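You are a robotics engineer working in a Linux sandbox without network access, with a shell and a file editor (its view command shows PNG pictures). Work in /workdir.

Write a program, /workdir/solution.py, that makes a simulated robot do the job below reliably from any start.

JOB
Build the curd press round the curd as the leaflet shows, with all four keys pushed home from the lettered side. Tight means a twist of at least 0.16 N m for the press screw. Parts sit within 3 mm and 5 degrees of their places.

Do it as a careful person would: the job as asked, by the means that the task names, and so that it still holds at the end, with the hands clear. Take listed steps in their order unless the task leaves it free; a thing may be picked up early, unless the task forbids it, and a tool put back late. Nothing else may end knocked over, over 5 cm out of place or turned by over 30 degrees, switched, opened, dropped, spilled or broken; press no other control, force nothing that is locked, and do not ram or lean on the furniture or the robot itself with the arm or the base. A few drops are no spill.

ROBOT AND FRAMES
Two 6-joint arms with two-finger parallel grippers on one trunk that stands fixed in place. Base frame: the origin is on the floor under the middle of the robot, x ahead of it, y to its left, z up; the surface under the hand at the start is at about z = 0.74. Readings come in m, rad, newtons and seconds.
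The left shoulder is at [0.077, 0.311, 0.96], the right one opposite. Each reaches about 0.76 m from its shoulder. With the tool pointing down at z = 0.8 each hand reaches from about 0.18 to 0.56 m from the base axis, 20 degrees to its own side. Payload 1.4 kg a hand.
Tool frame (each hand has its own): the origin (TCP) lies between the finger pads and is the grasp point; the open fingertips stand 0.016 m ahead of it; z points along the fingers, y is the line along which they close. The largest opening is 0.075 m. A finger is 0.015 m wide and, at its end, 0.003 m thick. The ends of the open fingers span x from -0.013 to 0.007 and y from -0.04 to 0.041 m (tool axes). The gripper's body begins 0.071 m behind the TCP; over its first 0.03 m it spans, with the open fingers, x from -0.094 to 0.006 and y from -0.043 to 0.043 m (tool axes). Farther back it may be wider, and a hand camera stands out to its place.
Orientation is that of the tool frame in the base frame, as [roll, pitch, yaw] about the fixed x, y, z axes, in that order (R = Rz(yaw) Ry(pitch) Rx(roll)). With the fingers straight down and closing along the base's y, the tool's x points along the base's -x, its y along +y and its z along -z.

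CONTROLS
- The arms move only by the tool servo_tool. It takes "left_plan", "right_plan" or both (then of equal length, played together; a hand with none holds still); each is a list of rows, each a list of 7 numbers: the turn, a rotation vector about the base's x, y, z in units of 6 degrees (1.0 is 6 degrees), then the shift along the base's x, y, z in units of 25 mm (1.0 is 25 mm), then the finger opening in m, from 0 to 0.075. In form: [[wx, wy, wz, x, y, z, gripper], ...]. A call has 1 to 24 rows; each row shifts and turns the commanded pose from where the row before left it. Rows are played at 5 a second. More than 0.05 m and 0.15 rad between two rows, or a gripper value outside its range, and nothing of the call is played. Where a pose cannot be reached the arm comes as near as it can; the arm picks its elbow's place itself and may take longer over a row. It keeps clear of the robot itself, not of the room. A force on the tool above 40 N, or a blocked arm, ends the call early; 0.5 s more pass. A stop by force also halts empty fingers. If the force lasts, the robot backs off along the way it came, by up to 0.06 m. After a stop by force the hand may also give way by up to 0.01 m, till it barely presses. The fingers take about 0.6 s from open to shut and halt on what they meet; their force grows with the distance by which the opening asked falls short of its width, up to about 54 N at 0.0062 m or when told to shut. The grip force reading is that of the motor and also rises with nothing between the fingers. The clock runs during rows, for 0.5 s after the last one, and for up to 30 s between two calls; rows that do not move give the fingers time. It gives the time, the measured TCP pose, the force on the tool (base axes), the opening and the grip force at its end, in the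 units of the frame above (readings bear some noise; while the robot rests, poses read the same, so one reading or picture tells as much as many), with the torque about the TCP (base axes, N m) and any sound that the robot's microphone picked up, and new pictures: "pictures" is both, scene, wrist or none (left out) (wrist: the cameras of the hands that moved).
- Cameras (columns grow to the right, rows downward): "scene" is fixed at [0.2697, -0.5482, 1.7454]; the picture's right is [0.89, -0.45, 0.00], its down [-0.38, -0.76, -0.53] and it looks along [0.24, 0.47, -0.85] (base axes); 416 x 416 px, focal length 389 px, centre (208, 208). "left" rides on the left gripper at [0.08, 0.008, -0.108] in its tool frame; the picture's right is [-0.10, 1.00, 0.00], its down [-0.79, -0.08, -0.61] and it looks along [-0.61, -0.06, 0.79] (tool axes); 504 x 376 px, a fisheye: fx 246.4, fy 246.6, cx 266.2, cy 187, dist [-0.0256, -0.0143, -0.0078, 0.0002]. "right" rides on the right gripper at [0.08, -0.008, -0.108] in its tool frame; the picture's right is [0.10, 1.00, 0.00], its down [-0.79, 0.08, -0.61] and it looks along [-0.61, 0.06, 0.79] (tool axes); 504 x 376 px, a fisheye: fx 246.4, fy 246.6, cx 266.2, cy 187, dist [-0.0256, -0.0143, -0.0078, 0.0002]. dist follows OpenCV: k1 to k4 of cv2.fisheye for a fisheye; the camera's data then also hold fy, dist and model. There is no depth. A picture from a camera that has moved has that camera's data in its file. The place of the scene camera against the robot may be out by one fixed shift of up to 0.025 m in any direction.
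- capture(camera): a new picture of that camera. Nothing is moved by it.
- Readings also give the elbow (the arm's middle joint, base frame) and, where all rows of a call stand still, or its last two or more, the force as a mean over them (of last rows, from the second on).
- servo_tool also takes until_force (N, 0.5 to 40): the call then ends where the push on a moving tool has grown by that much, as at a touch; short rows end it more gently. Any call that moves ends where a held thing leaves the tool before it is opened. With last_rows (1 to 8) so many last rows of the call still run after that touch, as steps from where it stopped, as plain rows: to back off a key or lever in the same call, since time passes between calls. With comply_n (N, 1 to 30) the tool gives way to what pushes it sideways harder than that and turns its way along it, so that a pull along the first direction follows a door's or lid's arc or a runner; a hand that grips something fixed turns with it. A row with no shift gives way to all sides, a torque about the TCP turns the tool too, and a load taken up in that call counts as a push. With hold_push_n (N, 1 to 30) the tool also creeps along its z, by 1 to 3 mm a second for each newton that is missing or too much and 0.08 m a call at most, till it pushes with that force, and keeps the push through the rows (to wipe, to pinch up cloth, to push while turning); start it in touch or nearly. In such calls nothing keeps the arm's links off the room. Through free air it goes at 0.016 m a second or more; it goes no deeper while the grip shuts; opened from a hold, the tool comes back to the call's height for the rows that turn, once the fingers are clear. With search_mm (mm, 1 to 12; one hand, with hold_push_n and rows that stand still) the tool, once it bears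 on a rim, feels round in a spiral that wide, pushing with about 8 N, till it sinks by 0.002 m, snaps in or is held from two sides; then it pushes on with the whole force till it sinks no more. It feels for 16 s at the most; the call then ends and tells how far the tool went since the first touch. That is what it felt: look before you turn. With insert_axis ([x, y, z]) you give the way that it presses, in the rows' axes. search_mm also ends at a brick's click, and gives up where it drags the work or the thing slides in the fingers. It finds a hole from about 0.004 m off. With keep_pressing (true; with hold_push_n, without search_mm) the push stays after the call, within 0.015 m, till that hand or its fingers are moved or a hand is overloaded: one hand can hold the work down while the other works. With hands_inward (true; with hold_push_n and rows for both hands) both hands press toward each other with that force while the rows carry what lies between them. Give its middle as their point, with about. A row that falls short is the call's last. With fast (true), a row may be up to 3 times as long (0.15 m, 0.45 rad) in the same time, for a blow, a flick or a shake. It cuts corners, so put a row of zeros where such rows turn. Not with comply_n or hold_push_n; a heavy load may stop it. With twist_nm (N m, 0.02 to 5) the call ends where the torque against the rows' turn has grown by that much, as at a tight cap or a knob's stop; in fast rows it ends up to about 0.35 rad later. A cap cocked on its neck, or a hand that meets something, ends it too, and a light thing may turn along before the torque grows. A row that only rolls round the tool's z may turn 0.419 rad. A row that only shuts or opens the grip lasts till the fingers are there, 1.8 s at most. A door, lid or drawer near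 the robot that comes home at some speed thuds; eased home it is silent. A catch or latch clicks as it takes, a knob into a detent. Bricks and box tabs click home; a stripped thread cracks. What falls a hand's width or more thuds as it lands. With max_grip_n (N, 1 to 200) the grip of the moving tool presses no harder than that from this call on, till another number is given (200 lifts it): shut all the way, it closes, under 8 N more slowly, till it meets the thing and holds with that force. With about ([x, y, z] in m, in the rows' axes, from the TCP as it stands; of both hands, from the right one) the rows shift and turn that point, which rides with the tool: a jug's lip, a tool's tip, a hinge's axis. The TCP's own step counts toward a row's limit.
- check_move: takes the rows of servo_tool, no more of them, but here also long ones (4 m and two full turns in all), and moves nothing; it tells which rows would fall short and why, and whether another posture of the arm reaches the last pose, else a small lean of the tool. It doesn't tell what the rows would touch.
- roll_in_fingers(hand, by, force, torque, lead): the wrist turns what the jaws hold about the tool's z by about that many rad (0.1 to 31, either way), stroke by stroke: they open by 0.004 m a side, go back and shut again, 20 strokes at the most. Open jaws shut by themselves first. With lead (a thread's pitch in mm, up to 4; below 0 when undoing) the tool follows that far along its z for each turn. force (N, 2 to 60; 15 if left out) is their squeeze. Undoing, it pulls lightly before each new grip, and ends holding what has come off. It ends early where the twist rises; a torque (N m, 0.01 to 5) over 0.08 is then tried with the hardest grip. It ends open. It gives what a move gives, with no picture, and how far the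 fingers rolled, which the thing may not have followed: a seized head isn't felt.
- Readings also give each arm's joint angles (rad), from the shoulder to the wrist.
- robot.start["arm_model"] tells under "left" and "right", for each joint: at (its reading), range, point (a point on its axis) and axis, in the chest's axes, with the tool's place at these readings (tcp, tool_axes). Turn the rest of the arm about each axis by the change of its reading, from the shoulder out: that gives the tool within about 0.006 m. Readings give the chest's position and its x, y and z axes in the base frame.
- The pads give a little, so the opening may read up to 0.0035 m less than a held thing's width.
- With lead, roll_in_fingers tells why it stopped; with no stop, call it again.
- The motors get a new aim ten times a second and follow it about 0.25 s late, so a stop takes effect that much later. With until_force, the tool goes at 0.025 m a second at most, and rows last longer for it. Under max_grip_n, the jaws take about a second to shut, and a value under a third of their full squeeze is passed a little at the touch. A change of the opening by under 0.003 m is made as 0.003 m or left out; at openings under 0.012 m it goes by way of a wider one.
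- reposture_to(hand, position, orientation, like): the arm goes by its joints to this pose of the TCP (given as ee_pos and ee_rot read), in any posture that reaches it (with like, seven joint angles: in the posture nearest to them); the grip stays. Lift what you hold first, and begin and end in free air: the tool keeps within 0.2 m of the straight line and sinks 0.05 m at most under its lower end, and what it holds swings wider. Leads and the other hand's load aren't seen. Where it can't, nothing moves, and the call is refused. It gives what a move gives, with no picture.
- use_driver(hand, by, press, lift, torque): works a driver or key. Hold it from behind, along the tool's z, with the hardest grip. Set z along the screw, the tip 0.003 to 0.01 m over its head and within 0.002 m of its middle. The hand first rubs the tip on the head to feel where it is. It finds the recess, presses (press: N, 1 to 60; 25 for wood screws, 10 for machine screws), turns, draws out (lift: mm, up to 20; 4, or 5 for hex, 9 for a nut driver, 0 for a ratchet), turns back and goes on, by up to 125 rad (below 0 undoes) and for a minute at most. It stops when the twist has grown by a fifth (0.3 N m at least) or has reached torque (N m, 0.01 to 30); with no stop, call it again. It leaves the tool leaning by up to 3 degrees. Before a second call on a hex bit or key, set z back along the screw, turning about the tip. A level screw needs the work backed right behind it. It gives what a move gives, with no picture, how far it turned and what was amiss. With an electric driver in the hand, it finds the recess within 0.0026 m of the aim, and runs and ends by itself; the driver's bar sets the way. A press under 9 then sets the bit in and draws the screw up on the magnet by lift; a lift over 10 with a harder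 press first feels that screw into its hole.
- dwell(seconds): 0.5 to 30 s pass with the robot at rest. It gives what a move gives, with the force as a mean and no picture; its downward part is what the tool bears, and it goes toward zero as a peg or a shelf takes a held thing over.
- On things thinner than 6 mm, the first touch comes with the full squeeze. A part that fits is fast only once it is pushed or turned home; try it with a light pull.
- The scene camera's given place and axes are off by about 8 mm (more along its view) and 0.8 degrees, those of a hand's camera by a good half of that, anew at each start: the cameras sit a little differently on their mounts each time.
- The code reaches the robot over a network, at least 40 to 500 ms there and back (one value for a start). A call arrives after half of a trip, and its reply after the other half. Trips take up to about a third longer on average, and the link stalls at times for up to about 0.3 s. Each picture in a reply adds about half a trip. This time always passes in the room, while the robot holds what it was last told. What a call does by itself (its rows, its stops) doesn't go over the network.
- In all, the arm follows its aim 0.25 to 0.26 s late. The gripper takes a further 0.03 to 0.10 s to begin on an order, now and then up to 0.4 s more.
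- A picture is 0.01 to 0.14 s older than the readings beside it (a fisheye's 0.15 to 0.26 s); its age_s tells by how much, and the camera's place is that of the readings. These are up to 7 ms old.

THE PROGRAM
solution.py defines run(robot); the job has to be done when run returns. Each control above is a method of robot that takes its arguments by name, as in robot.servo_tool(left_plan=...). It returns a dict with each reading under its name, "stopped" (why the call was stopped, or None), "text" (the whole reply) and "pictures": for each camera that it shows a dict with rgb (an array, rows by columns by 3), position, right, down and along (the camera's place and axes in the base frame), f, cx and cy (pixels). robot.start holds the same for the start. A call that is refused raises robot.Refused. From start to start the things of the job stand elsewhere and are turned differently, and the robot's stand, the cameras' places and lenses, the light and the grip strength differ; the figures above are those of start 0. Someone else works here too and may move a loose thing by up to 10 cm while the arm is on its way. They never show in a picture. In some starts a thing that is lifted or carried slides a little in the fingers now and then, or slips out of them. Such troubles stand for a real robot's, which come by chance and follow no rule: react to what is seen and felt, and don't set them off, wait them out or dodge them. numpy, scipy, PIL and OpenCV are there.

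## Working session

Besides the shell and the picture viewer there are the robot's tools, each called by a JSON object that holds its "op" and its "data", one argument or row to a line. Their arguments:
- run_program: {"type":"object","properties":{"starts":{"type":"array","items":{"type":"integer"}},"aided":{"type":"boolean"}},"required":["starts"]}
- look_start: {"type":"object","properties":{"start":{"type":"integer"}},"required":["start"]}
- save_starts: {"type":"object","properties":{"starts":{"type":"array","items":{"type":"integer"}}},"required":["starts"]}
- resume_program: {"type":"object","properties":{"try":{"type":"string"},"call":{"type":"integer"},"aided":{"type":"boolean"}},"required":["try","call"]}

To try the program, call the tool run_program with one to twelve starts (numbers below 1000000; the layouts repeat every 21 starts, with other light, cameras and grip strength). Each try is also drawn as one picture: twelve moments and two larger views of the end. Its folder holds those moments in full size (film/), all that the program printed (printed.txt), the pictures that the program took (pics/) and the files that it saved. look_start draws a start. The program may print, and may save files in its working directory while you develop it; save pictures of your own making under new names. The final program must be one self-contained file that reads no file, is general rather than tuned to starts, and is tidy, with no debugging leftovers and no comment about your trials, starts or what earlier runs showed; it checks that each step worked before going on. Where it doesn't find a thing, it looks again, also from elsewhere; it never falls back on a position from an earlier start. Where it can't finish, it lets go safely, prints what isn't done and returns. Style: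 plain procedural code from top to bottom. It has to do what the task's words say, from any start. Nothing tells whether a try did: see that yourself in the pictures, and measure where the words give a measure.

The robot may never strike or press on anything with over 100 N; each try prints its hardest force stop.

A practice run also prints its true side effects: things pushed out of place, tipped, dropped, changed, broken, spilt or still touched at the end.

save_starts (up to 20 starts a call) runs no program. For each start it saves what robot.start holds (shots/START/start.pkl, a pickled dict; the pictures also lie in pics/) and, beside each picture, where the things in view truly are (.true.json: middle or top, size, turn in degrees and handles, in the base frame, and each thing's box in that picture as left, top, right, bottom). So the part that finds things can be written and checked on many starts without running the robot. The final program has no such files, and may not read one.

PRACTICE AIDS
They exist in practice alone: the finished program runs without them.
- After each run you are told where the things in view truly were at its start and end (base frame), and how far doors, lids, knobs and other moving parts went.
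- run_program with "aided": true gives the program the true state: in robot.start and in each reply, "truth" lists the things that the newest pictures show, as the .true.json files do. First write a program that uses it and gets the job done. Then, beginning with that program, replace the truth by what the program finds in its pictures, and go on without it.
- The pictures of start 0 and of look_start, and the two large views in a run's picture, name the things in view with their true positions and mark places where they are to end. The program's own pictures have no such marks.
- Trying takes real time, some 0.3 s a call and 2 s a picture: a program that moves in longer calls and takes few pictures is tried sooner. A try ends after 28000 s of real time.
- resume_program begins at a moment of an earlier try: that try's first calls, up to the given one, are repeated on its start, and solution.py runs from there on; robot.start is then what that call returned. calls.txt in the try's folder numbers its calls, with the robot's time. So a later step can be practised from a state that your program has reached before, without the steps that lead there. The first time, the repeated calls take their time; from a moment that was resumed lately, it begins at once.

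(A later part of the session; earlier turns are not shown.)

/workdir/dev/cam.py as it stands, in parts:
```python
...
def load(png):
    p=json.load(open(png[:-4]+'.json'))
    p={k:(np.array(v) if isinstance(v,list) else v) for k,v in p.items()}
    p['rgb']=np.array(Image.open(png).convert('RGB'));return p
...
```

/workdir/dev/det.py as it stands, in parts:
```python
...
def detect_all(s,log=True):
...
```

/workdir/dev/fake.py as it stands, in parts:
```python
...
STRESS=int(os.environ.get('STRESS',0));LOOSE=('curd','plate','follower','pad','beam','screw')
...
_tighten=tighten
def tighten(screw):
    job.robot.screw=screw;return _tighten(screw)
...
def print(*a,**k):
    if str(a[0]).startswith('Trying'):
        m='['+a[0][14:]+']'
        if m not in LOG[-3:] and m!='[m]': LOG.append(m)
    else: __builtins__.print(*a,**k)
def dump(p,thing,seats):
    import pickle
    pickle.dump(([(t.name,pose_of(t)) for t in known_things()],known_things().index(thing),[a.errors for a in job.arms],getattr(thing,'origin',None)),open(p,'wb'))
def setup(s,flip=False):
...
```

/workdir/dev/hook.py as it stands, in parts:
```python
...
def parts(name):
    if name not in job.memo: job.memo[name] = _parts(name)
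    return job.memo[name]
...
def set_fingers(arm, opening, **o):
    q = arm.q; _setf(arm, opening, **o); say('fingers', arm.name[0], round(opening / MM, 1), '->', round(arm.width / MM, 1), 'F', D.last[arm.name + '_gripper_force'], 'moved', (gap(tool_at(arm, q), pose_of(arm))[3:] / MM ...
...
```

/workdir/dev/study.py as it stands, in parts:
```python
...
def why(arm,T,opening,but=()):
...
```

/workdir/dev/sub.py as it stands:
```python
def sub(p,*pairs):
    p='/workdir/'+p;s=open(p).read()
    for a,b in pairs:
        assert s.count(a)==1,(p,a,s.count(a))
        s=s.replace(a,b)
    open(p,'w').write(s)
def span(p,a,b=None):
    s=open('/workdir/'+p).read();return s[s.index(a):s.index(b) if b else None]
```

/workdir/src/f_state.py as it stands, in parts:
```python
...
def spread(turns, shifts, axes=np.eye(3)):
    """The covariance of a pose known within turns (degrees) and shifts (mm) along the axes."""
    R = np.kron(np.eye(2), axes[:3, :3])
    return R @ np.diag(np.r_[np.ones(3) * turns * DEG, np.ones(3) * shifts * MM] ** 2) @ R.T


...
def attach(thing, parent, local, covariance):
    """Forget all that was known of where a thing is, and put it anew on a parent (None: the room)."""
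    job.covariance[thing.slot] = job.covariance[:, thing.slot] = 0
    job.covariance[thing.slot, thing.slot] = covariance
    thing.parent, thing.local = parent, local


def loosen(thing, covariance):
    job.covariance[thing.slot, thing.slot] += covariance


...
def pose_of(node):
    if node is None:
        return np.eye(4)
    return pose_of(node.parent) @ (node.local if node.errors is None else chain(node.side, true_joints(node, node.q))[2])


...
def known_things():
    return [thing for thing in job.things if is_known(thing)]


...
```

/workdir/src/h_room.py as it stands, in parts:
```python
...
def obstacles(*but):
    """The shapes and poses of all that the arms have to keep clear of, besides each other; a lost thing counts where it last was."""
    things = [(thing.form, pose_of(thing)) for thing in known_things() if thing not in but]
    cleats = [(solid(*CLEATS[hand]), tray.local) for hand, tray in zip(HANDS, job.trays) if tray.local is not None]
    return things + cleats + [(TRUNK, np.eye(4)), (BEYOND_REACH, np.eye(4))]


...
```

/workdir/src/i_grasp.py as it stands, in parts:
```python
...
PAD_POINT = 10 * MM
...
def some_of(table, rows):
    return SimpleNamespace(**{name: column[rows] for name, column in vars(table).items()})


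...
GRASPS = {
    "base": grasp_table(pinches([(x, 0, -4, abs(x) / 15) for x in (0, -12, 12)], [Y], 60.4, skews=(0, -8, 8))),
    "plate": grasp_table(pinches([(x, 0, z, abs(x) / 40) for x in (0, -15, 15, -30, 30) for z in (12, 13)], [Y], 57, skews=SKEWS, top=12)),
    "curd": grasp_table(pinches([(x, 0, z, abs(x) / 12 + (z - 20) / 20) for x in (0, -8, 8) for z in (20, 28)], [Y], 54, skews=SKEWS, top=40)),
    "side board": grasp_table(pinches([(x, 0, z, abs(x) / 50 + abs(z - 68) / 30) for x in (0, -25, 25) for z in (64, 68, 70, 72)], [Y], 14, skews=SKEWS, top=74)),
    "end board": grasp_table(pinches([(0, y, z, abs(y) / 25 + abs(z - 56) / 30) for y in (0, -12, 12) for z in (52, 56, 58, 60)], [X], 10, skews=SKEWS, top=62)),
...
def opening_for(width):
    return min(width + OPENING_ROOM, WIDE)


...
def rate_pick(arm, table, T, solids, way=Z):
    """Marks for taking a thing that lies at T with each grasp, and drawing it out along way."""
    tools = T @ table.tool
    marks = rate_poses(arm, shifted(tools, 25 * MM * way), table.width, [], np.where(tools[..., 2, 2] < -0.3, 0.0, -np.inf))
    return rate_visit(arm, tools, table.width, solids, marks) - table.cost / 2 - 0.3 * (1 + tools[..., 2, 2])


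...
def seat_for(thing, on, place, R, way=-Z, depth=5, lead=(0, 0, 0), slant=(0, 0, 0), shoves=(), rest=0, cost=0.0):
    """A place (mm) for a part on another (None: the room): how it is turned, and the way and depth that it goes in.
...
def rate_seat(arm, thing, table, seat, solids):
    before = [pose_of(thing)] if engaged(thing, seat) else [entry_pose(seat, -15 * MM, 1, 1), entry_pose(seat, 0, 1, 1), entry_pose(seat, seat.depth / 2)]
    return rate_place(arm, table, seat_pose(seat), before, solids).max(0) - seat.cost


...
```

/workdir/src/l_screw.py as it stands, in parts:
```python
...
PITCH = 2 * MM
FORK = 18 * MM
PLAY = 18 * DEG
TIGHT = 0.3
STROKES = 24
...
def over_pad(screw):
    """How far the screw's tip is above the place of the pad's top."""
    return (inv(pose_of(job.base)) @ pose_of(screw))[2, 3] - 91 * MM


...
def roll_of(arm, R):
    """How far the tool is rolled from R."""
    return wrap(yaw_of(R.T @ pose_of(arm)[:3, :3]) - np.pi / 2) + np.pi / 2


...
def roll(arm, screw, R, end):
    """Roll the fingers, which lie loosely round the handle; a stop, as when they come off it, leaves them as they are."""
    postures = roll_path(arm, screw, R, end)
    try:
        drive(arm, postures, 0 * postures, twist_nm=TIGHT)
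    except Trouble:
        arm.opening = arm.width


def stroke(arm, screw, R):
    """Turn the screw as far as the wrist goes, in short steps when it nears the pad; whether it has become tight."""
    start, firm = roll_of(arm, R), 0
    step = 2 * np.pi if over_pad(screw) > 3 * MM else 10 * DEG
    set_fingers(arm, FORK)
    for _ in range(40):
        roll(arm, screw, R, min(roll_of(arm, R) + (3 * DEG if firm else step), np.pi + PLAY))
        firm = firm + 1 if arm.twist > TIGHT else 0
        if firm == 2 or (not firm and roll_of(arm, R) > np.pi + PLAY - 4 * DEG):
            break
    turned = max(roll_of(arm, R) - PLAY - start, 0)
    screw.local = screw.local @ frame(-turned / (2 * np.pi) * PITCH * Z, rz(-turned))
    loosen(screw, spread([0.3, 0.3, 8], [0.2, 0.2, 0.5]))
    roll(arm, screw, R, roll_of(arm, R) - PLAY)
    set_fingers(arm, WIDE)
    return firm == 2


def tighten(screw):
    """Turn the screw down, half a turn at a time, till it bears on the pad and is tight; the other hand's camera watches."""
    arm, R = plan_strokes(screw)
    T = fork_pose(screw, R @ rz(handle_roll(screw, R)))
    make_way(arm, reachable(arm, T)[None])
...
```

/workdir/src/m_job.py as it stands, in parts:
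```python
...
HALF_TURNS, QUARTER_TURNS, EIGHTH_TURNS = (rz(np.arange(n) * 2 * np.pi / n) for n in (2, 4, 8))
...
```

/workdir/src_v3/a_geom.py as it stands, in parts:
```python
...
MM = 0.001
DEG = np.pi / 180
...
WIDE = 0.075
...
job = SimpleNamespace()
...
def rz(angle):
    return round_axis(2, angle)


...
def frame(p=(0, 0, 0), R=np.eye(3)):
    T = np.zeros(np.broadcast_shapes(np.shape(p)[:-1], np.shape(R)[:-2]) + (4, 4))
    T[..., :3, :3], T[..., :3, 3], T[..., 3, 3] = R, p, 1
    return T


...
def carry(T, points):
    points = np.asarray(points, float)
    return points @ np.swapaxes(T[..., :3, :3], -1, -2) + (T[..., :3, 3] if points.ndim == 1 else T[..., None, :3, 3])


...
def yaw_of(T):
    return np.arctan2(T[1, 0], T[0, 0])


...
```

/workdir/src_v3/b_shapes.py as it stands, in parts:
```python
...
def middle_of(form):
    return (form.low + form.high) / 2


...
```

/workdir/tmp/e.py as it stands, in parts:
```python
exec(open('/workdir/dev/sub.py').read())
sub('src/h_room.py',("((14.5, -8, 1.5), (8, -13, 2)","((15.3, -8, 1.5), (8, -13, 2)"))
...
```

```bash
cd /workdir; python3 - <<'EOF'
exec(open('dev/sub.py').read())
a=span('src/l_screw.py','def stroke(','def tighten(')
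sub('src/l_screw.py',(a,'''def stroke(arm, screw, R):
    """Turn the screw as far as the wrist goes, in shorter steps as it nears the pad and bears on it; whether it has become tight."""
    start, firm = roll_of(arm, R), 0
    step, limit = 2 * np.pi if over_pad(screw) > 2.5 * MM else 15 * DEG, np.pi + PLAY
    try:
        set_fingers(arm, FORK)
        for _ in range(40):
            roll(arm, screw, R, min(roll_of(arm, R) + step, limit))
            firm = firm + 1 if arm.twist > TIGHT else 0
            step, limit = (5 * DEG, np.pi + PLAY + 12 * DEG) if arm.twist > 0.4 * TIGHT else (15 * DEG, np.pi + PLAY)
            if firm == 2 or roll_of(arm, R) > limit - 4 * DEG:
                break
        turned = max(roll_of(arm, R) - PLAY - start, 0)
        screw.local = screw.local @ frame(-turned / (2 * np.pi) * PITCH * Z, rz(-turned))
        loosen(screw, spread([0.3, 0.3, 8], [0.2, 0.2, 0.5]))
        roll(arm, screw, R, roll_of(arm, R) - PLAY)
    finally:
        set_fingers(arm, WIDE)
    return firm == 2


'''),('TIGHT = 0.3','TIGHT = 0.45'),('twist_nm=TIGHT','twist_nm=0.7 * TIGHT'))
EOF
cut -c1-420 tmp/stress1.txt | grep -n "FAIL\|\[" | cut -c1-20,200-420; echo; cut -c1-330 tmp/stress2.txt | sed -e 's/w[0-9.]* //g' -e 's/ poke//g'; ls tmp/fail*; sed -n '/^def why/,$p' dev/study.py | cut -c1-250
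```

```text
7:6 baR0.3 plL0.6 mvR1.0 loR0.3 poke loR0.3 w5.6 poke beR1.2 mv beR0.6 w5.4 shR0.5 poke shR0.2 w5.3 poke scR0.0 | 1181s 553c 264p cpu219
9:8 baL0.0 plL0.7 mvupR0.5 loR0.3 poke loR0.3 w5.6 poke beR0.2 mv beR0.2 w5.4 shR0.6 poke shR0.3 poke scR0.5 | 1186s 556c 267p cpu122
11:10 baR0.0 plL0.6 5> FAIL upR0.4 loR0.3 poke loR0.3 w5.3 poke beR0.7 mv beR0.2 w5.4 shR0.5 poke shR0.2 w5.3 poke scR0.5 w5.0 | 1215s 561c 267p cpu127
17:16 baL0.0 plL0.6 oR1.2 poke loR1.1 poke beR0.2 mv beR0.7 w5.4 shR1.3> shR0.5 poke shR0.2 w5.4 poke scR0.5 | 1228s 570c 272p cpu114
20:19 baR0.0 plL0.6  poke beR0.2 mv beR0.2 w5.4 shR1.3> shR0.5 poke shR0.2 w5.4 poke scR0.5 mv scR0.9 | 1216s 563c 267p cpu123

100 baR1.0 plL0.7 mv plL0.6 cuL0.0 mv cuL0.0 siL0.2 siL0.5 enL0.3 enL0.3 foL0.0 mv foL0.0 paL0.8 mv paL0.8 upR2.7 upR0.4 loR0.3 loR0.3 beR0.2 mv beR0.9 shR1.2> shR0.5 shR0.2 scR0.5 mv scR2.1> scR0.9 | 1086s 482c 235p cpu87
101 baL0.2 plL0.7 mv plL0.6 cuL0.0 mv cuL0.8 cuL0.0 siL0.9 siL1.1> siL0.2 enL0.2 enL1.1 foL0.0 paL1.2> mv paL1.0 upR1.9 upR2.2 upR1.9 upR1.0 upR0.4 loR0.7 loR0.3 beR0.2 shR0.5 shR0.2 scR0.5 mv scR0.9 | 1166s 521c 248p cpu99
102 baL1.0 plL0.7 mv plL1.0 cuL0.0 mv cuL0.0 siL0.7 siL1.3 enL0.3 enL1.2 foL0.0 mv foL0.0 paL1.3> paR0.6 mv paR0.6 upR0.4 upR0.7 loR0.3 loR0.3 beR1.5 shR0.5 shR1.2 scR1.3 mv scR0.9 | 1060s 468c 228p cpu79
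103 baL0.6> baR0.0 plL0.7 cuL0.0 siL0.7 siL1.1 enL0.2 enL0.9 foL0.0 paL2.2> mv paL2.5> paL2.5> paL2.5> paL2.5> paL2.5> paL2.5> paL2.5> paL2.5> paL2.5> FAIL upR0.5 upR0.4 upR0.4 loR0.7 loR0.3 beR0.7 mv beR0.2 shR0.5 shR0.2 scR0.5 | 1241s 571c 269p cpu212
104 baR0.1 plL0.6 cuL0.0 siL0.7 siL1.3 enL0.3 enL1.2 foL0.0 mv foL0.0 paL0.8 mv paL0.8 upR0.4 upR0.4 upR0.4 upR0.5 loR0.3 loR0.3 beR0.8 mv beR0.2 shR0.5 shR0.2 scR0.5 mv scR2.1> scR0.9 | 1065s 482c 238p cpu59
105 baR1.3> baL0.8 plL1.6 mv plL0.7 plL0.6 cuL0.0 mv cuL0.0 siL0.5 siL1.1 enL0.3 enL0.8 foL0.0 mv foL0.0 paL0.8 mv paR0.8 upR1.5> upL0.4 upL0.4 upR0.4 loR0.5 loR0.3 beR2.9 shR0.5 shR0.2 scR0.5 mv scR2.2> scR0.9 | 1171s 522c 250p cpu88
106 baR0.8> baR0.2 plL0.6 cuL0.0 siL0.3 siL1.0 enL0.3 enL0.9 foL0.0 mv foL0.0 paL2.2> paL0.8 mv paL0.8 upR0.5 upR1.1 upR0.4 loR0.3 loR0.3 beR1.1 mv beR0.1 shR0.5 shR0.2 scR0.0 | 1122s 497c 240p cpu74
107 baL0.4 plL0.8 mv plL0.6 cuL0.0 siL0.3 siL0.3 enL0.2 enL0.2 foL0.0 mv foL0.0 paL1.0 mv paL0.6 upR2.2 upR0.5 upR0.4 loR1.2 loR0.3 loR1.0 beR0.2 mv beR0.4 shR1.3> shR0.5 shR0.2 shR0.2 scR0.5 | 1148s 511c 245p cpu78
108 baR0.0 plL0.7 mv plL0.6 cuL0.0 mv cuL0.0 siL0.2 siL0.2 enL0.2 enL0.3 foL0.0 mv foL0.0 paL0.7 upR6.5> upR6.5> upR6.5> upR6.5> upR6.5> upR6.5> upR6.5> upR6.5> upR6.5> upR6.5> FAIL upR0.6 loR0.3 loR0.3 beR0.2 shR0.6 shR0.2 scR0.5 mv scR2.5> scR0.9 | 1198s 557c 267p cpu147
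109 baR0.5> baR0.0 plL1.5 cuL0.0 mv cuL0.7 cuL0.0 siL0.3 siL1.1 enL0.2 enL0.8 foL0.0 paL0.7 upR1.0> upL0.4 upL0.4 upR0.4 loR0.3 loR0.3 beR1.4 shR0.5 shR0.2 scR0.5 mv scR0.9 | 1151s 507c 241p cpu77
110 baR0.5> baR0.0 plL0.6 cuL0.0 cuL0.0 mv cuL0.0 siL0.3 siL1.1 enL0.2 enL0.7 foL0.2 mv foL0.1 paL0.6 upR6.5> upR6.5> upR6.5> upR6.5> upR6.5> upR6.5> upR6.5> upR6.5> upR6.5> upR6.5> FAIL upR0.4 loR0.3 loR0.3 beR0.7 shR0.5 shR0.2 scR0.5 mv scR2.1> scR0.9 | 1251s 583c 275p cpu157
111 baR0.1 plL0.7 cuL0.0 mv cuL0.0 siL0.2 siL1.1 enL0.3 enL0.8 foL0.0 mv foL0.0 paL2.3> paL0.8 paL0.8 upR0.4 upR0.4 loR0.3 winf loR0.3 loR0.3 beR0.7 shR0.5 shR0.2 scR0.0 mv scR0.0 | 1104s 494c 240p cpu87
112 baL0.0 plL0.6 mv plL0.6 plL0.6 cuL0.4 siL0.7 siL0.2 enL0.2 enL0.3 foL0.0 mv foL0.0 paL3.6> mv paL3.6> paL3.4> paL1.9> paL0.6 upR2.7 upR2.6 upR0.4 upR0.4 loR1.0 loR1.0 beR0.2 shR1.2> shR0.5 shR0.3 scR0.5 mv scR0.9 | 1211s 540c 258p cpu192
113 baL0.1 plL0.7 plL0.6 mv plL0.6 cuL0.0 mv cuL0.0 siL0.2 siL0.2 enL0.2 enL0.2 foL0.0 mv foL0.0 paL0.6 mv paR0.6 upR2.2 upR0.4 loR0.3 loR0.3 beR0.2 shR1.2> shR0.5 shR0.2 scR0.5 mv scR1.2 | 1071s 477c 233p cpu59
114 baL0.0 plL0.6 mv plL0.6 cuL0.0 siL0.4 siL0.9 enL0.2 enL0.8 foL0.0 paL2.2> paL0.7 mv paL0.9 upR1.1> upR0.5 upR0.4 loR0.5 loR0.3 beR2.3 shR0.5 shR0.2 scR0.5 mv scR0.9 | 1083s 483c 235p cpu73
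115 baR0.5> baR0.0 plL0.7 mv plL0.6 cuL0.0 siL0.2 siL0.8 enL0.2 enL0.7 foL0.0 paL0.6 upR6.5> upR6.5> upR6.5> upR1.7> upR1.1 upR1.1 loR0.3 loR0.3 beR0.2 mv beR0.2 shR0.5 shR0.2 scR0.6 mv scR1.1 | 1137s 512c 248p cpu80
116 baR0.0 plL0.6 mv plL0.6 cuL0.0 mv cuL0.0 siL0.2 siL0.2 enL0.2 enL0.3 foL0.0 mv foL0.0 paL0.6 upR6.5> upR6.5> upR6.5> upR6.5> upR6.5> upR6.5> upR6.5> upR6.5> upR6.5> upR6.5> FAIL upR0.4 loR1.2 loR1.1 beR0.2 shR1.3> shR0.5 shR0.3 scR0.5 | 1217s 567c 269p cpu117
117 baR0.7> baR0.1 plL0.7 cuL0.0 mv cuL0.0 siL0.4 siL1.1 enL0.2 enL1.2 foL0.0 mv foL0.0 paL0.8 mv paL0.8 upR1.0> upL0.4 upL0.4 upL0.4 upR1.1 upR0.4 loR0.3 loR0.3 beR0.2 shR0.5 shR0.2 scR0.5 mv scR0.9 | 1175s 518c 248p cpu80
118 baL0.5 plL0.6 cuL0.0 mv cuL0.0 siL1.2 siL1.7> siL0.2 enL0.7 enL1.7 foL0.0 paL0.7 mv paL0.7 upR0.4 upR0.4 loR0.6 loR0.3 beR1.5 shR0.5 shR0.3 scR0.5 mv scR2.1> scR0.9 | 1101s 485c 235p cpu90
119 baL0.6 plL0.7 cuL0.0 mv cuL0.0 siL0.2 siL0.2 siL0.2 enL0.2 enL0.2 foL0.0 paL0.7 upR1.2> upL0.6 upR0.7 upR0.4 loR1.1 loR0.4 beR0.2 shR1.3> shR0.5 shR0.2 scR0.5 mv scR2.1> scR0.9 | 1182s 519c 248p cpu70
tmp/fail_1_10_upr.pkl
tmp/fail_1_16_upr.pkl
tmp/fail_1_19_upr.pkl
tmp/fail_1_6_pad.pkl
tmp/fail_1_8_upr.pkl
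tmp/fail_2_103_pad.pkl
tmp/fail_2_108_upr.pkl
tmp/fail_2_110_upr.pkl
tmp/fail_2_116_upr.pkl
def why(arm,T,opening,but=()):
    q=posture(arm,T)
    if leeway(q)<0: return f'IK{leeway(q):.2f} {q.round(1)}'
    _,points,U=chain(arm.side,true_joints(arm,q));balls=gripper_balls(opening)
    links=[points[2]+s*(points[3]-points[2]) for s in (0,.25,.5,.75,1)]
    C=carry(pose_of(arm.parent),np.vstack([carry(U,balls[:,:3]),links]));r=np.r_[balls[:,3],[.055]*5]
    names=['table']+[t.name for t in job.things if t.local is not None and t not in but]+['cleat','cleat','trunk','far']
    R=np.array([clearance(C[:,None],r[:,None],[])]+[clearance(C[:,None],r[:,None],[o]) for o in obstacles(*but)])
    k,i=np.unravel_index(R.argmin(),R.shape)
    return f'lw{leeway(q):.2f} {R.min()/MM:.1f} {names[k]} {(balls[i]/MM).round() if i<len(balls) else "link"}'
```

```bash
cd /workdir; cat > dev/fl.py <<'EOF'
import sys;_a=sys.argv;__name__='x'
exec(open('/workdir/dev/fake.py').read())
import pickle,collections
def load_fail(p):
    global RNG
    L,k,errs,origin=pickle.load(open(p,'rb'));RNG=np.random.default_rng(0);s=int(p.split('_')[2]);setup(s%100,s>=100)
    for t,(n,T) in zip(known_things(),L): t.parent=None;t.local=T
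    for a,e in zip(job.arms,errs): a.errors=e
    return known_things()[k]
def reasons(arm,thing,T,col='tool',rows=None):
    tb=GRASPS[thing.name];c=collections.Counter()
    if rows is not None: tb=some_of(tb,rows)
    for G,w in zip(getattr(tb,col),tb.width):
        if (T@G)[2,2]<-.3:
            r=why(arm,T@G,opening_for(w),[thing])
            if r.startswith('IK'): c['IK']+=1
            else:
                p=r.split(' ',2); c['ok' if float(p[1])>-1 and float(p[0][2:])>.03 else 'lw' if float(p[1])>-1 else p[2]]+=1
    return c.most_common(6)
def scene(names=None):
    for t in known_things():
        if names is None or t.name in names: print(t.name,(carry(pose_of(t),middle_of(t.form))/MM).round(),round(yaw_of(pose_of(t))/DEG),end='; ')
    print()
def desc(G):
    p=carry(G,PAD_POINT*Z)/MM;return f'z{p[2]:.0f} lean{np.degrees(np.arctan2(G[0,2],-G[2,2])):.0f} flip{G[1,1]:.0f}'
EOF
cat > tmp/t.py <<'EOF'
exec(open('/workdir/dev/fl.py').read())
np.set_printoptions(precision=2,suppress=True,linewidth=200)
STRESS=0
for s in (8,10,16,19,0,5,9):
    RNG=None;setup(s);print('==',s);scene(('upright','screw','beam','holder','right tray'))
    base=job.base;base.local=frame([.42,0,.785],rz(-15*DEG))
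    for n,p in (('side board',(0,37.4,-12)),('side board',(0,-37.4,-12)),('end board',(50,0,0)),('end board',(-50,0,0)),('follower',(0,0,48)),('pad',(0,0,71)),('curd',(0,0,8)),('plate',(0,0,-3))):
        t=[t for t in job.things if t.name==n and t.parent is not base][0];attach(t,base,frame(np.array(p)*MM),np.zeros((6,6)))
    for k,up in enumerate(parts('upright')):
      for end in (1,-1):
        seats=[seat_for(up,base,(100*end,0,-32),R,-Z,32,(3*end,3,0),(7,7,0),[(3,3,0)]) for R in HALF_TURNS]
        arm=job.arms[1];tb=GRASPS['upright'];sol=obstacles(up)
        pick=rate_pick(arm,tb,pose_of(up),sol).max(0);place=np.max([rate_seat(arm,up,tb,st,sol) for st in seats],0)
        i=(pick+place).argmax();print(' up',k,'end',end,'best',round((pick+place)[i],2),round(pick[i],2),desc(tb.tool[i]),'npick',np.isfinite(pick).sum(),'nplace',np.isfinite(place).sum())
        if k==0 and end==1:
            rows=np.flatnonzero(place>-1);print('    place ok:',sorted({desc(G) for G in tb.tool[rows]})[:0],len(rows),reasons(arm,up,pose_of(up),rows=rows))
EOF
python3 tmp/t.py
```

```text
== 8
upright [ 504. -299.  763.] 46; upright [ 452. -300.  763.] 46; beam [ 562. -333.  761.] -89; right tray [ 449. -336.  745.] 1; screw [ 417. -367.  761.] 57; Traceback (most recent call last):
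  File "/workdir/tmp/t.py", line 5, in <module>
    RNG=None;setup(s);print('==',s);scene(('upright','screw','beam','holder','right tray'))
                                    ~~~~~^^^^^^^^^^^^^^^^^^^^^^^^^^^^^^^^^^^^^^^^^^^^^^^^^^
  File "<string>", line 23, in scene
  File "<string>", line 66, in print
IndexError: tuple index out of range
```

```bash
cd /workdir; sed -i 's/^import pickle,collections/import pickle,collections,builtins;print=builtins.print/' dev/fl.py; python3 tmp/t.py
```

```text
== 8
upright [ 504. -299.  763.] 46; upright [ 452. -300.  763.] 46; beam [ 562. -333.  761.] -89; right tray [ 449. -336.  745.] 1; screw [ 417. -367.  761.] 57; 
 up 0 end 1 best -inf -1.14 z70 lean-90 flip-1 npick 132 nplace 96Traceback (most recent call last):
  File "/workdir/tmp/t.py", line 16, in <module>
    rows=np.flatnonzero(place>-1);print('    place ok:',sorted({desc(G) for G in tb.tool[rows]})[:0],len(rows),reasons(arm,up,pose_of(up),rows=rows))
                                                                                                               ~~~~~~~^^^^^^^^^^^^^^^^^^^^^^^^^^^^^^
  File "<string>", line 15, in reasons
NameError: name 'why' is not defined
```

```bash
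cd /workdir; sed -i "s/^def load_fail/exec('def why'+open('\/workdir\/dev\/study.py').read().split('def why')[1])\ndef load_fail/" dev/fl.py; python3 tmp/t.py | cut -c1-250
```

```text
== 8
upright [ 504. -299.  763.] 46; upright [ 452. -300.  763.] 46; beam [ 562. -333.  761.] -89; right tray [ 449. -336.  745.] 1; screw [ 417. -367.  761.] 57; 
 up 0 end 1 best -inf -1.14 z70 lean-90 flip-1 npick 132 nplace 96
    place ok: [] 90 [('right tray [-78. -34. -76.  20.]', 13), ('table [-78. -34. -76.  20.]', 11), ('IK', 8), ('screw [-46. -26. -36.   8.]', 8), ('screw [-58. -29. -50.  12.]', 2), ('screw [ -44.    0. -110.   48.]', 1)]
 up 0 end -1 best -0.5 -0.38 z100 lean-48 flip1 npick 132 nplace 312
 up 1 end 1 best -2.44 -0.84 z125 lean-57 flip-1 npick 145 nplace 96
 up 1 end -1 best -0.48 -0.36 z100 lean-48 flip1 npick 145 nplace 312
== 10
upright [ 534. -295.  763.] 42; upright [ 482. -292.  763.] 42; beam [ 589. -334.  761.] -93; right tray [ 477. -328.  745.] -3; screw [ 417. -367.  761.] 57; 
 up 0 end 1 best -inf -1.55 z70 lean-90 flip-1 npick 142 nplace 96
    place ok: [] 90 [('table [-78. -34. -76.  20.]', 16), ('right tray [-78. -34. -76.  20.]', 15), ('screw [-33. -22. -22.   5.]', 5), ('IK', 4), ('screw [-46. -26. -36.   8.]', 2), ('screw [-53. -34. -76.  20.]', 1)]
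 up 0 end -1 best -0.44 -0.32 z100 lean-48 flip1 npick 142 nplace 312
 up 1 end 1 best -2.47 -0.86 z125 lean-57 flip-1 npick 146 nplace 96
 up 1 end -1 best -0.44 -0.32 z100 lean-48 flip1 npick 146 nplace 312
== 16
upright [ 473. -272.  763.] 46; upright [ 421. -273.  763.] 46; beam [ 557. -353.  761.] -99; right tray [ 418. -309.  745.] 1; screw [ 417. -367.  761.] 57; 
 up 0 end 1 best -inf -1.58 z70 lean-90 flip-1 npick 140 nplace 96
    place ok: [] 90 [('screw [ -44.    0. -110.   48.]', 17), ('screw [-46.  26. -36.   8.]', 8), ('right tray [-78. -34. -76.  20.]', 7), ('table [-78. -34. -76.  20.]', 6), ('screw [-78.   0. -76.  20.]', 4), ('screw [-53.   0. -76.  20.]', 2)]
 up 0 end -1 best -0.46 -0.34 z100 lean-48 flip1 npick 140 nplace 312
 up 1 end 1 best -3.01 -1.41 z125 lean-57 flip-1 npick 145 nplace 96
 up 1 end -1 best -0.44 -0.32 z100 lean-48 flip1 npick 145 nplace 312
== 19
upright [ 482. -293.  763.] 53; upright [ 430. -300.  763.] 53; beam [ 543. -321.  761.] -82; right tray [ 432. -335.  745.] 8; screw [ 417. -367.  761.] 57; 
 up 0 end 1 best -inf -1.48 z70 lean-90 flip-1 npick 124 nplace 96
    place ok: [] 90 [('IK', 15), ('right tray [-78. -34. -76.  20.]', 14), ('screw [-46. -26. -36.   8.]', 7), ('screw [ -44.    0. -110.   48.]', 3), ('table [-78. -34. -76.  20.]', 3), ('screw [-58. -29. -50.  12.]', 2)]
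 up 0 end -1 best -1.24 -1.02 z115 lean-54 flip1 npick 124 nplace 312
 up 1 end 1 best -2.56 -0.96 z125 lean-57 flip-1 npick 135 nplace 96
 up 1 end -1 best -0.99 -0.77 z115 lean-54 flip1 npick 135 nplace 312
== 0
upright [ 484. -261.  763.] 38; upright [ 433. -254.  763.] 38; beam [ 552. -352.  761.] 68; right tray [ 426. -289.  745.] -7; screw [ 417. -367.  761.] 57; 
 up 0 end 1 best -2.67 -1.07 z125 lean-57 flip-1 npick 142 nplace 96
    place ok: [] 90 [('screw [ -44.    0. -110.   48.]', 26), ('screw [-78.   0. -76.  20.]', 13), ('right tray [-78. -34. -76.  20.]', 3), ('screw [-78.  34. -76.  20.]', 1), ('screw [-46. -26. -36.   8.]', 1), ('table [-78. -34. -76.  20.]', 1)]
 up 0 end -1 best -0.44 -0.32 z100 lean-48 flip1 npick 142 nplace 312
 up 1 end 1 best -2.65 -1.05 z125 lean-57 flip-1 npick 147 nplace 96
 up 1 end -1 best -0.44 -0.32 z100 lean-48 flip1 npick 147 nplace 312
== 5
upright [ 521. -325.  763.] 36; upright [ 470. -317.  763.] 36; beam [ 601. -441.  757.] 81; right tray [ 461. -351.  745.] -9; screw [ 417. -367.  761.] 57; 
 up 0 end 1 best -inf -1.05 z70 lean-90 flip-1 npick 96 nplace 96
    place ok: [] 90 [('table [-78. -34. -76.  20.]', 20), ('right tray [-78. -34. -76.  20.]', 13), ('screw [-25. -21. -10.   3.]', 5), ('screw [-46. -26. -36.   8.]', 2), ('screw [-33. -22. -22.   5.]', 2), ('screw [-53. -34. -76.  20.]', 1)]
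 up 0 end -1 best -0.44 -0.32 z100 lean-48 flip1 npick 96 nplace 312
 up 1 end 1 best -0.44 -0.26 z115 lean-51 flip-1 npick 159 nplace 96
 up 1 end -1 best -0.44 -0.32 z100 lean-48 flip1 npick 159 nplace 312
== 9
upright [ 526. -317.  763.] 42; upright [ 474. -314.  763.] 42; beam [ 604. -444.  761.] -96; right tray [ 470. -350.  745.] -3; screw [ 417. -367.  761.] 57; 
 up 0 end 1 best -inf -1.47 z70 lean-90 flip-1 npick 104 nplace 96
    place ok: [] 90 [('right tray [-78. -34. -76.  20.]', 14), ('table [-78. -34. -76.  20.]', 11), ('IK', 9), ('screw [ -9. -20.   0.   3.]', 5), ('screw [-25. -21. -10.   3.]', 3), ('screw [-33. -22. -22.   5.]', 2)]
 up 0 end -1 best -0.46 -0.34 z100 lean-48 flip1 npick 104 nplace 312
 up 1 end 1 best -0.48 -0.3 z115 lean-51 flip-1 npick 159 nplace 96
 up 1 end -1 best -0.44 -0.32 z100 lean-48 flip1 npick 159 nplace 312
```

```bash
cd /workdir; cat dev/truth.py | cut -c1-240 | head -40; sed -n '3,40p' dev/det.py | cut -c1-200; grep -h "find screw\|find pad" runs/01[467]_*/log.txt | cut -c13- | head -40
```

```text
exec(open('/workdir/dev/t.py').read())
FORMS={'press base':BASE,'drain plate':PLATE,'curd block':CURD,'grooved board':SIDE_BOARD,'end board':END_BOARD,'press follower':FOLLOWER,'thrust pad':PAD,'press upright':UPRIGHT,'long key':LONG_KEY,'short key':SHORT_KEY,'press beam':BEAM,'
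def survey(s): return pk(f'/workdir/runs/{"008" if s<10 else "009"}_start{s}/survey.pkl')
def truth_list(S):
    out={}
    for r in S:
        for t in r.get('truth') or []: out[(t['name'],tuple(np.round(t['centre'],2)))]=t
    return list(out.values())
def truth_poses(S):
    L=truth_list(S);out=[]
    ky=[t['yaw'] for t in L if t['name']=='long key'][0]+90
    for t in L:
        n=t['name'];F=FORMS[n];a=t['yaw']*DEG;R=rz(a);mid=(F.low+F.high)/2
        if n=='press base': mid=np.array([0,0,-.0225])
        if n=='end board': R=rz(a+np.pi/2)
        if n in('long key','short key'): R=rz(a)
        if n=='press upright': R=rz(ky*DEG)@rx(np.pi/2)@rz(np.pi/2)
        if n=='thrust pad' and t['tilt']>45: R=rz(a)@rx(np.pi/2)
        if n=='press screw' and t['tilt']>45: continue
        out.append((n,frame(np.array(t['centre'])-R@mid,R),t['tilt']))
    d={n:T for n,T,_ in out}
    g=min([T for n,T,_ in out if n=='grooved board'],key=lambda T:T[0,3]);k=max([T for n,T,_ in out if n=='long key'],key=lambda T:T[1,3])
    Rl=g[:3,:3]@rz(np.pi/2);Rr=rz(ky*DEG);kc=carry(k,[0,.033,0])
    out.append(('left',frame(np.r_[(g[:3,3]-Rl@[.056,.064,0])[:2],.75],Rl),0));out.append(('right',frame(np.r_[(kc-Rr@[-.072,.114,0])[:2],.75],Rr),0))
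    return out
FORMS.update(TRAYS)
def fresh(first):
    job.covariance=np.zeros((0,0));job.nodes=[];job.things=[];job.built=[];job.arms=[add_arm(h) for h in HANDS];take_readings(first)
    for a in job.arms: a.q_seen=a.q
def detect_all(s,log=True):
    S=survey(s);fresh(S[0]);t0=time.time()
    job.trays=[add_thing(h+' tray') for h in HANDS];V={h:[] for h in HANDS}
    base=add_thing('base')
    for a,ks in zip(job.arms,((3,1,5),(6,1,2))):
        for k in ks:
            take_readings(S[k])
            if k==ks[0]: find_camera(a,S[k]['pictures'][a.name])
            take_view(a,S[k]['pictures'][a.name]);V[a.name].append(keep_view(a))
    find(base,[V['left'][0],V['right'][0]],((.33,-.2),(.66,.2)),count=3)
    for a,tray in zip(job.arms,job.trays):
        v=V[a.name];get_bearings(v[1]);observe(v[1],base)
        find_tray(a,tray,[v[1],v[0],v[2]])
    for h,names in (('left',['curd','plate','follower','pad']),('right',['beam','screw'])):
        y=sorted([.03*SIDE[h],.6*SIDE[h]])
        for n in names: find(add_thing(n),V[h],((.24,y[0]),(.68,y[1])))
    TP=truth_poses(S);msg=[]
    for t in job.things:
        c=[carry(T,middle_of(t.form)) for n,T,_ in TP if NAME[n]==t.name]
        e=min(norm(np.array(c)-carry(pose_of(t),middle_of(t.form))))/MM if c and t.local is not None else -1
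        msg.append(f"{t.name[:2]} {t.mark*100:.0f}"+('X' if t.local is None else '' if 0<=e<25 else '?' if e<0 else f'!{e:.0f}'))
    print(s,round(time.time()-t0),'|'.join(msg),flush=True)
    for h in HANDS:
        for v in V[h]: v.pose=pose_of(v.camera)
    return V
if False:
    for s in map(int,sys.argv[1:]):
        V=detect_all(s)
        pickle.dump([(t.name,t.local if t.local is None else pose_of(t)) for t in job.things],open(f'tmp/layout{s}.pkl','wb'))
        grid([overlay(v,[(t.form,pose_of(t)) for t in job.things if t.local is not None],2)[:560] for h in HANDS for v in V[h]],2,out=f'tmp/det{s}.png')
find pad False 0.0 False
find screw True 0.66 [ 424. -411.  758.]
find pad False 0.0 False
find screw True 0.49 [ 392. -355.  759.]
find pad False 0.0 False
find screw True 0.52 [ 510. -508.  759.]
find pad True 0.72 [654. 277. 749.]
find screw True 0.61 [ 337. -410.  760.]
find pad True 0.7 [396. 167. 760.]
find screw True 0.57 [ 386. -416.  757.]
find pad True 0.68 [368. 153. 759.]
find screw True 0.62 [ 391. -434.  763.]
find pad True 0.65 [637. 184. 749.]
find screw True 0.65 [ 394. -497.  778.]
find pad True 0.45 [583. 296. 750.]
find screw True 0.57 [ 377. -398.  759.]
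find pad False 0.0 False
find screw True 0.68 [ 423. -412.  759.]
find pad True 0.62 [340. 251. 760.]
find pad False 0.0 False
find screw True 0.52 [ 393. -355.  758.]
find pad False 0.0 False
find screw True 0.51 [ 509. -507.  759.]
find pad True 0.67 [655. 276. 749.]
find screw True 0.62 [ 337. -410.  760.]
find pad True 0.57 [402. 166. 760.]
find screw True 0.57 [ 384. -418.  757.]
find pad True 0.73 [369. 151. 759.]
find screw True 0.62 [ 392. -435.  763.]
find pad True 0.56 [638. 183. 749.]
find screw True 0.66 [ 395. -497.  779.]
find pad True 0.44 [580. 299. 749.]
find screw True 0.57 [ 375. -396.  759.]
find pad True 0.75 [341. 251. 760.]
find screw True 0.73 [ 423. -412.  759.]
find pad False 0.0 False
find screw True 0.59 [ 392. -354.  759.]
find pad False 0.0 False
find screw True 0.62 [ 383. -450.  779.]
find pad True 0.68 [638. 286. 749.]
```

```bash
cd /workdir; cat > tmp/scr.py <<'EOF'
exec(open('/workdir/dev/det.py').read())
for s in map(int,sys.argv[1:]):
    detect_all(s)
    pickle.dump({t.name:(pose_of(t) if t.local is not None else None) for t in job.things if t.name in('screw','holder')},open(f'/workdir/dev/extra{s}.pkl','wb'))
EOF
(python3 tmp/scr.py $(seq 0 9) > tmp/s0.txt 2>&1 & python3 tmp/scr.py $(seq 10 19) > tmp/s1.txt 2>&1; wait); cat tmp/s0.txt tmp/s1.txt | cut -c1-200; cat dev/t.py | head -8 | cut -c1-200
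```

```text
0 33 le 55!77|ri 62!82|ba 38!80|si 73!79|si 56!83|en 43!80|en 50!83|lo 61!31|lo 59!76|sh 62!34|sh 70!77|up 58!82|up 53!83|ho 57?|cu 57!67|pl 52!75|fo 53!74|pa 71!71|be 54!119|sc 60?
1 30 le 54|ri 54|ba 48|si 74|si 65|en 77|en 75|lo 58|lo 62|sh 54|sh 57|up 61|up 48|ho 68?|cu 64|pl 72|fo 61|pa 0X|be 65|sc 61?
2 31 le 52|ri 52|ba 47!26|si 72|si 63!27|en 45|en 48!28|lo 68|lo 77|sh 65|sh 63|up 52|up 57|ho 54?|cu 68|pl 63|fo 46|pa 37|be 63|sc 58?
3 33 le 44|ri 55|ba 61|si 69|si 63|en 46|en 52|lo 72|lo 59|sh 61|sh 67|up 65|up 60|ho 62?|cu 66|pl 63|fo 44|pa 72|be 73|sc 64?
4 31 le 54|ri 59|ba 59|si 70|si 61|en 47|en 48|lo 68|lo 61|sh 68|sh 70|up 63|up 61|ho 54?|cu 72|pl 76|fo 45|pa 67|be 69|sc 59?
5 28 le 61|ri 63|ba 51|si 68|si 61|en 47|en 49|lo 60|lo 62|sh 66|sh 68|up 70|up 60|ho 77?|cu 69|pl 62|fo 43|pa 69|be 69|sc 63?
6 29 le 45!25|ri 57|ba 42!32|si 65!30|si 66!33|en 67!28|en 70!32|lo 68|lo 71|sh 66|sh 65|up 51|up 56|ho 52?|cu 68|pl 63!30|fo 56|pa 67!36|be 59|sc 63
7 29 le 41|ri 33X|ba 72|si 64|si 61!28|en 39!31|en 40!34|cu 64|pl 65|fo 59!26|pa 38!35|be 57!52|sc 60?
8 32 le 61!38|ri 63!75|ba 53!69|si 73!42|si 69!45|en 52!41|en 50!44|lo 59!34|lo 66!69|sh 70!41|sh 61!72|up 54!75|up 51!70|ho 65?|cu 72!27|pl 50!36|fo 48!37|pa 70!33|be 68!102|sc 59?
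9 29 le 54!51|ri 58!64|ba 40!52|si 77!54|si 69!58|en 75!55|en 76!58|lo 58!31|lo 63!59|sh 66!38|sh 62!62|up 51!65|up 43!59|ho 51?|cu 61!41|pl 74!49|fo 59!47|pa 66!52|be 56!68|sc 52?
10 30 le 53|ri 56|ba 56|si 74|si 66|en 69|en 58|lo 57|lo 60|sh 64|sh 68|up 62|up 59|ho 62?|cu 63|pl 54|fo 55|pa 67|be 74|sc 62?
11 31 le 60!32|ri 48!29|ba 43!32|si 79!38|si 70!41|en 75!36|en 75!40|lo 57!27|lo 58!26|sh 60!25|sh 67|up 58!26|up 55!27|ho 27X|cu 65!31|pl 72!34|fo 53!31|pa 0X|be 66!31|sc 62
12 32 le 62!33|ri 58|ba 71!29|si 71!35|si 75!37|en 59!32|en 54!33|lo 59|lo 58|sh 62|sh 66|up 65|up 62!26|ho 59?|cu 57!31|pl 60!33|fo 38!28|pa 45!33|be 76!28|sc 51?
13 33 le 62|ri 58|ba 48|si 74|si 69|en 52|en 54|lo 60|lo 61|sh 60|sh 69|up 62|up 64|ho 66?|cu 59|pl 51|fo 59|pa 73|be 71|sc 54?
14 30 le 60|ri 57|ba 44|si 76|si 62|en 56|en 55|lo 73|lo 60|sh 58|sh 69|up 71|up 59|ho 63?|cu 69|pl 63|fo 56|pa 0X|be 70|sc 68?
Traceback (most recent call last):
  File "/workdir/tmp/scr.py", line 3, in <module>
    detect_all(s)
    ~~~~~~~~~~^^^
  File "<string>", line 14, in detect_all
  File "/workdir/src/g_find.py", line 238, in observe
    found = sighting(view, thing)
  File "/workdir/src/f_state.py", line 211, in sighting
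    view.pose, T = pose_of(view.camera), pose_of(thing)
                                         ~~~~~~~^^^^^^^
  File "/workdir/src/f_state.py", line 57, in pose_of
    return pose_of(node.parent) @ (node.local if node.errors is None else chain(node.side, true_joints(node, node.q))[2])
           ~~~~~~~~~~~~~~~~~~~~~^~~~~~~~~~~~~~~~~~~~~~~~~~~~~~~~~~~~~~~~~~~~~~~~~~~~~~~~~~~~~~~~~~~~~~~~~~~~~~~~~~~~~~~~~
ValueError: matmul: Input operand 1 does not have enough dimensions (has 0, gufunc core with signature (n?,k),(k,m?)->(n?,m?) requires 1)
import os;os.environ["OPENBLAS_NUM_THREADS"]="1"
import glob,pickle,json,sys,os,time
from PIL import Image
for _f in sorted(glob.glob('/workdir/src/*.py')): exec(compile(open(_f).read(),_f,'exec'))
np.set_printoptions(precision=3,suppress=True,linewidth=200)
def pk(f): return pickle.load(open(f,'rb'))
def overlay(view,items,s=2,crop=None,others=True):
    im=cv2.resize(view.rgb,None,fx=s,fy=s,interpolation=cv2.INTER_CUBIC)
```

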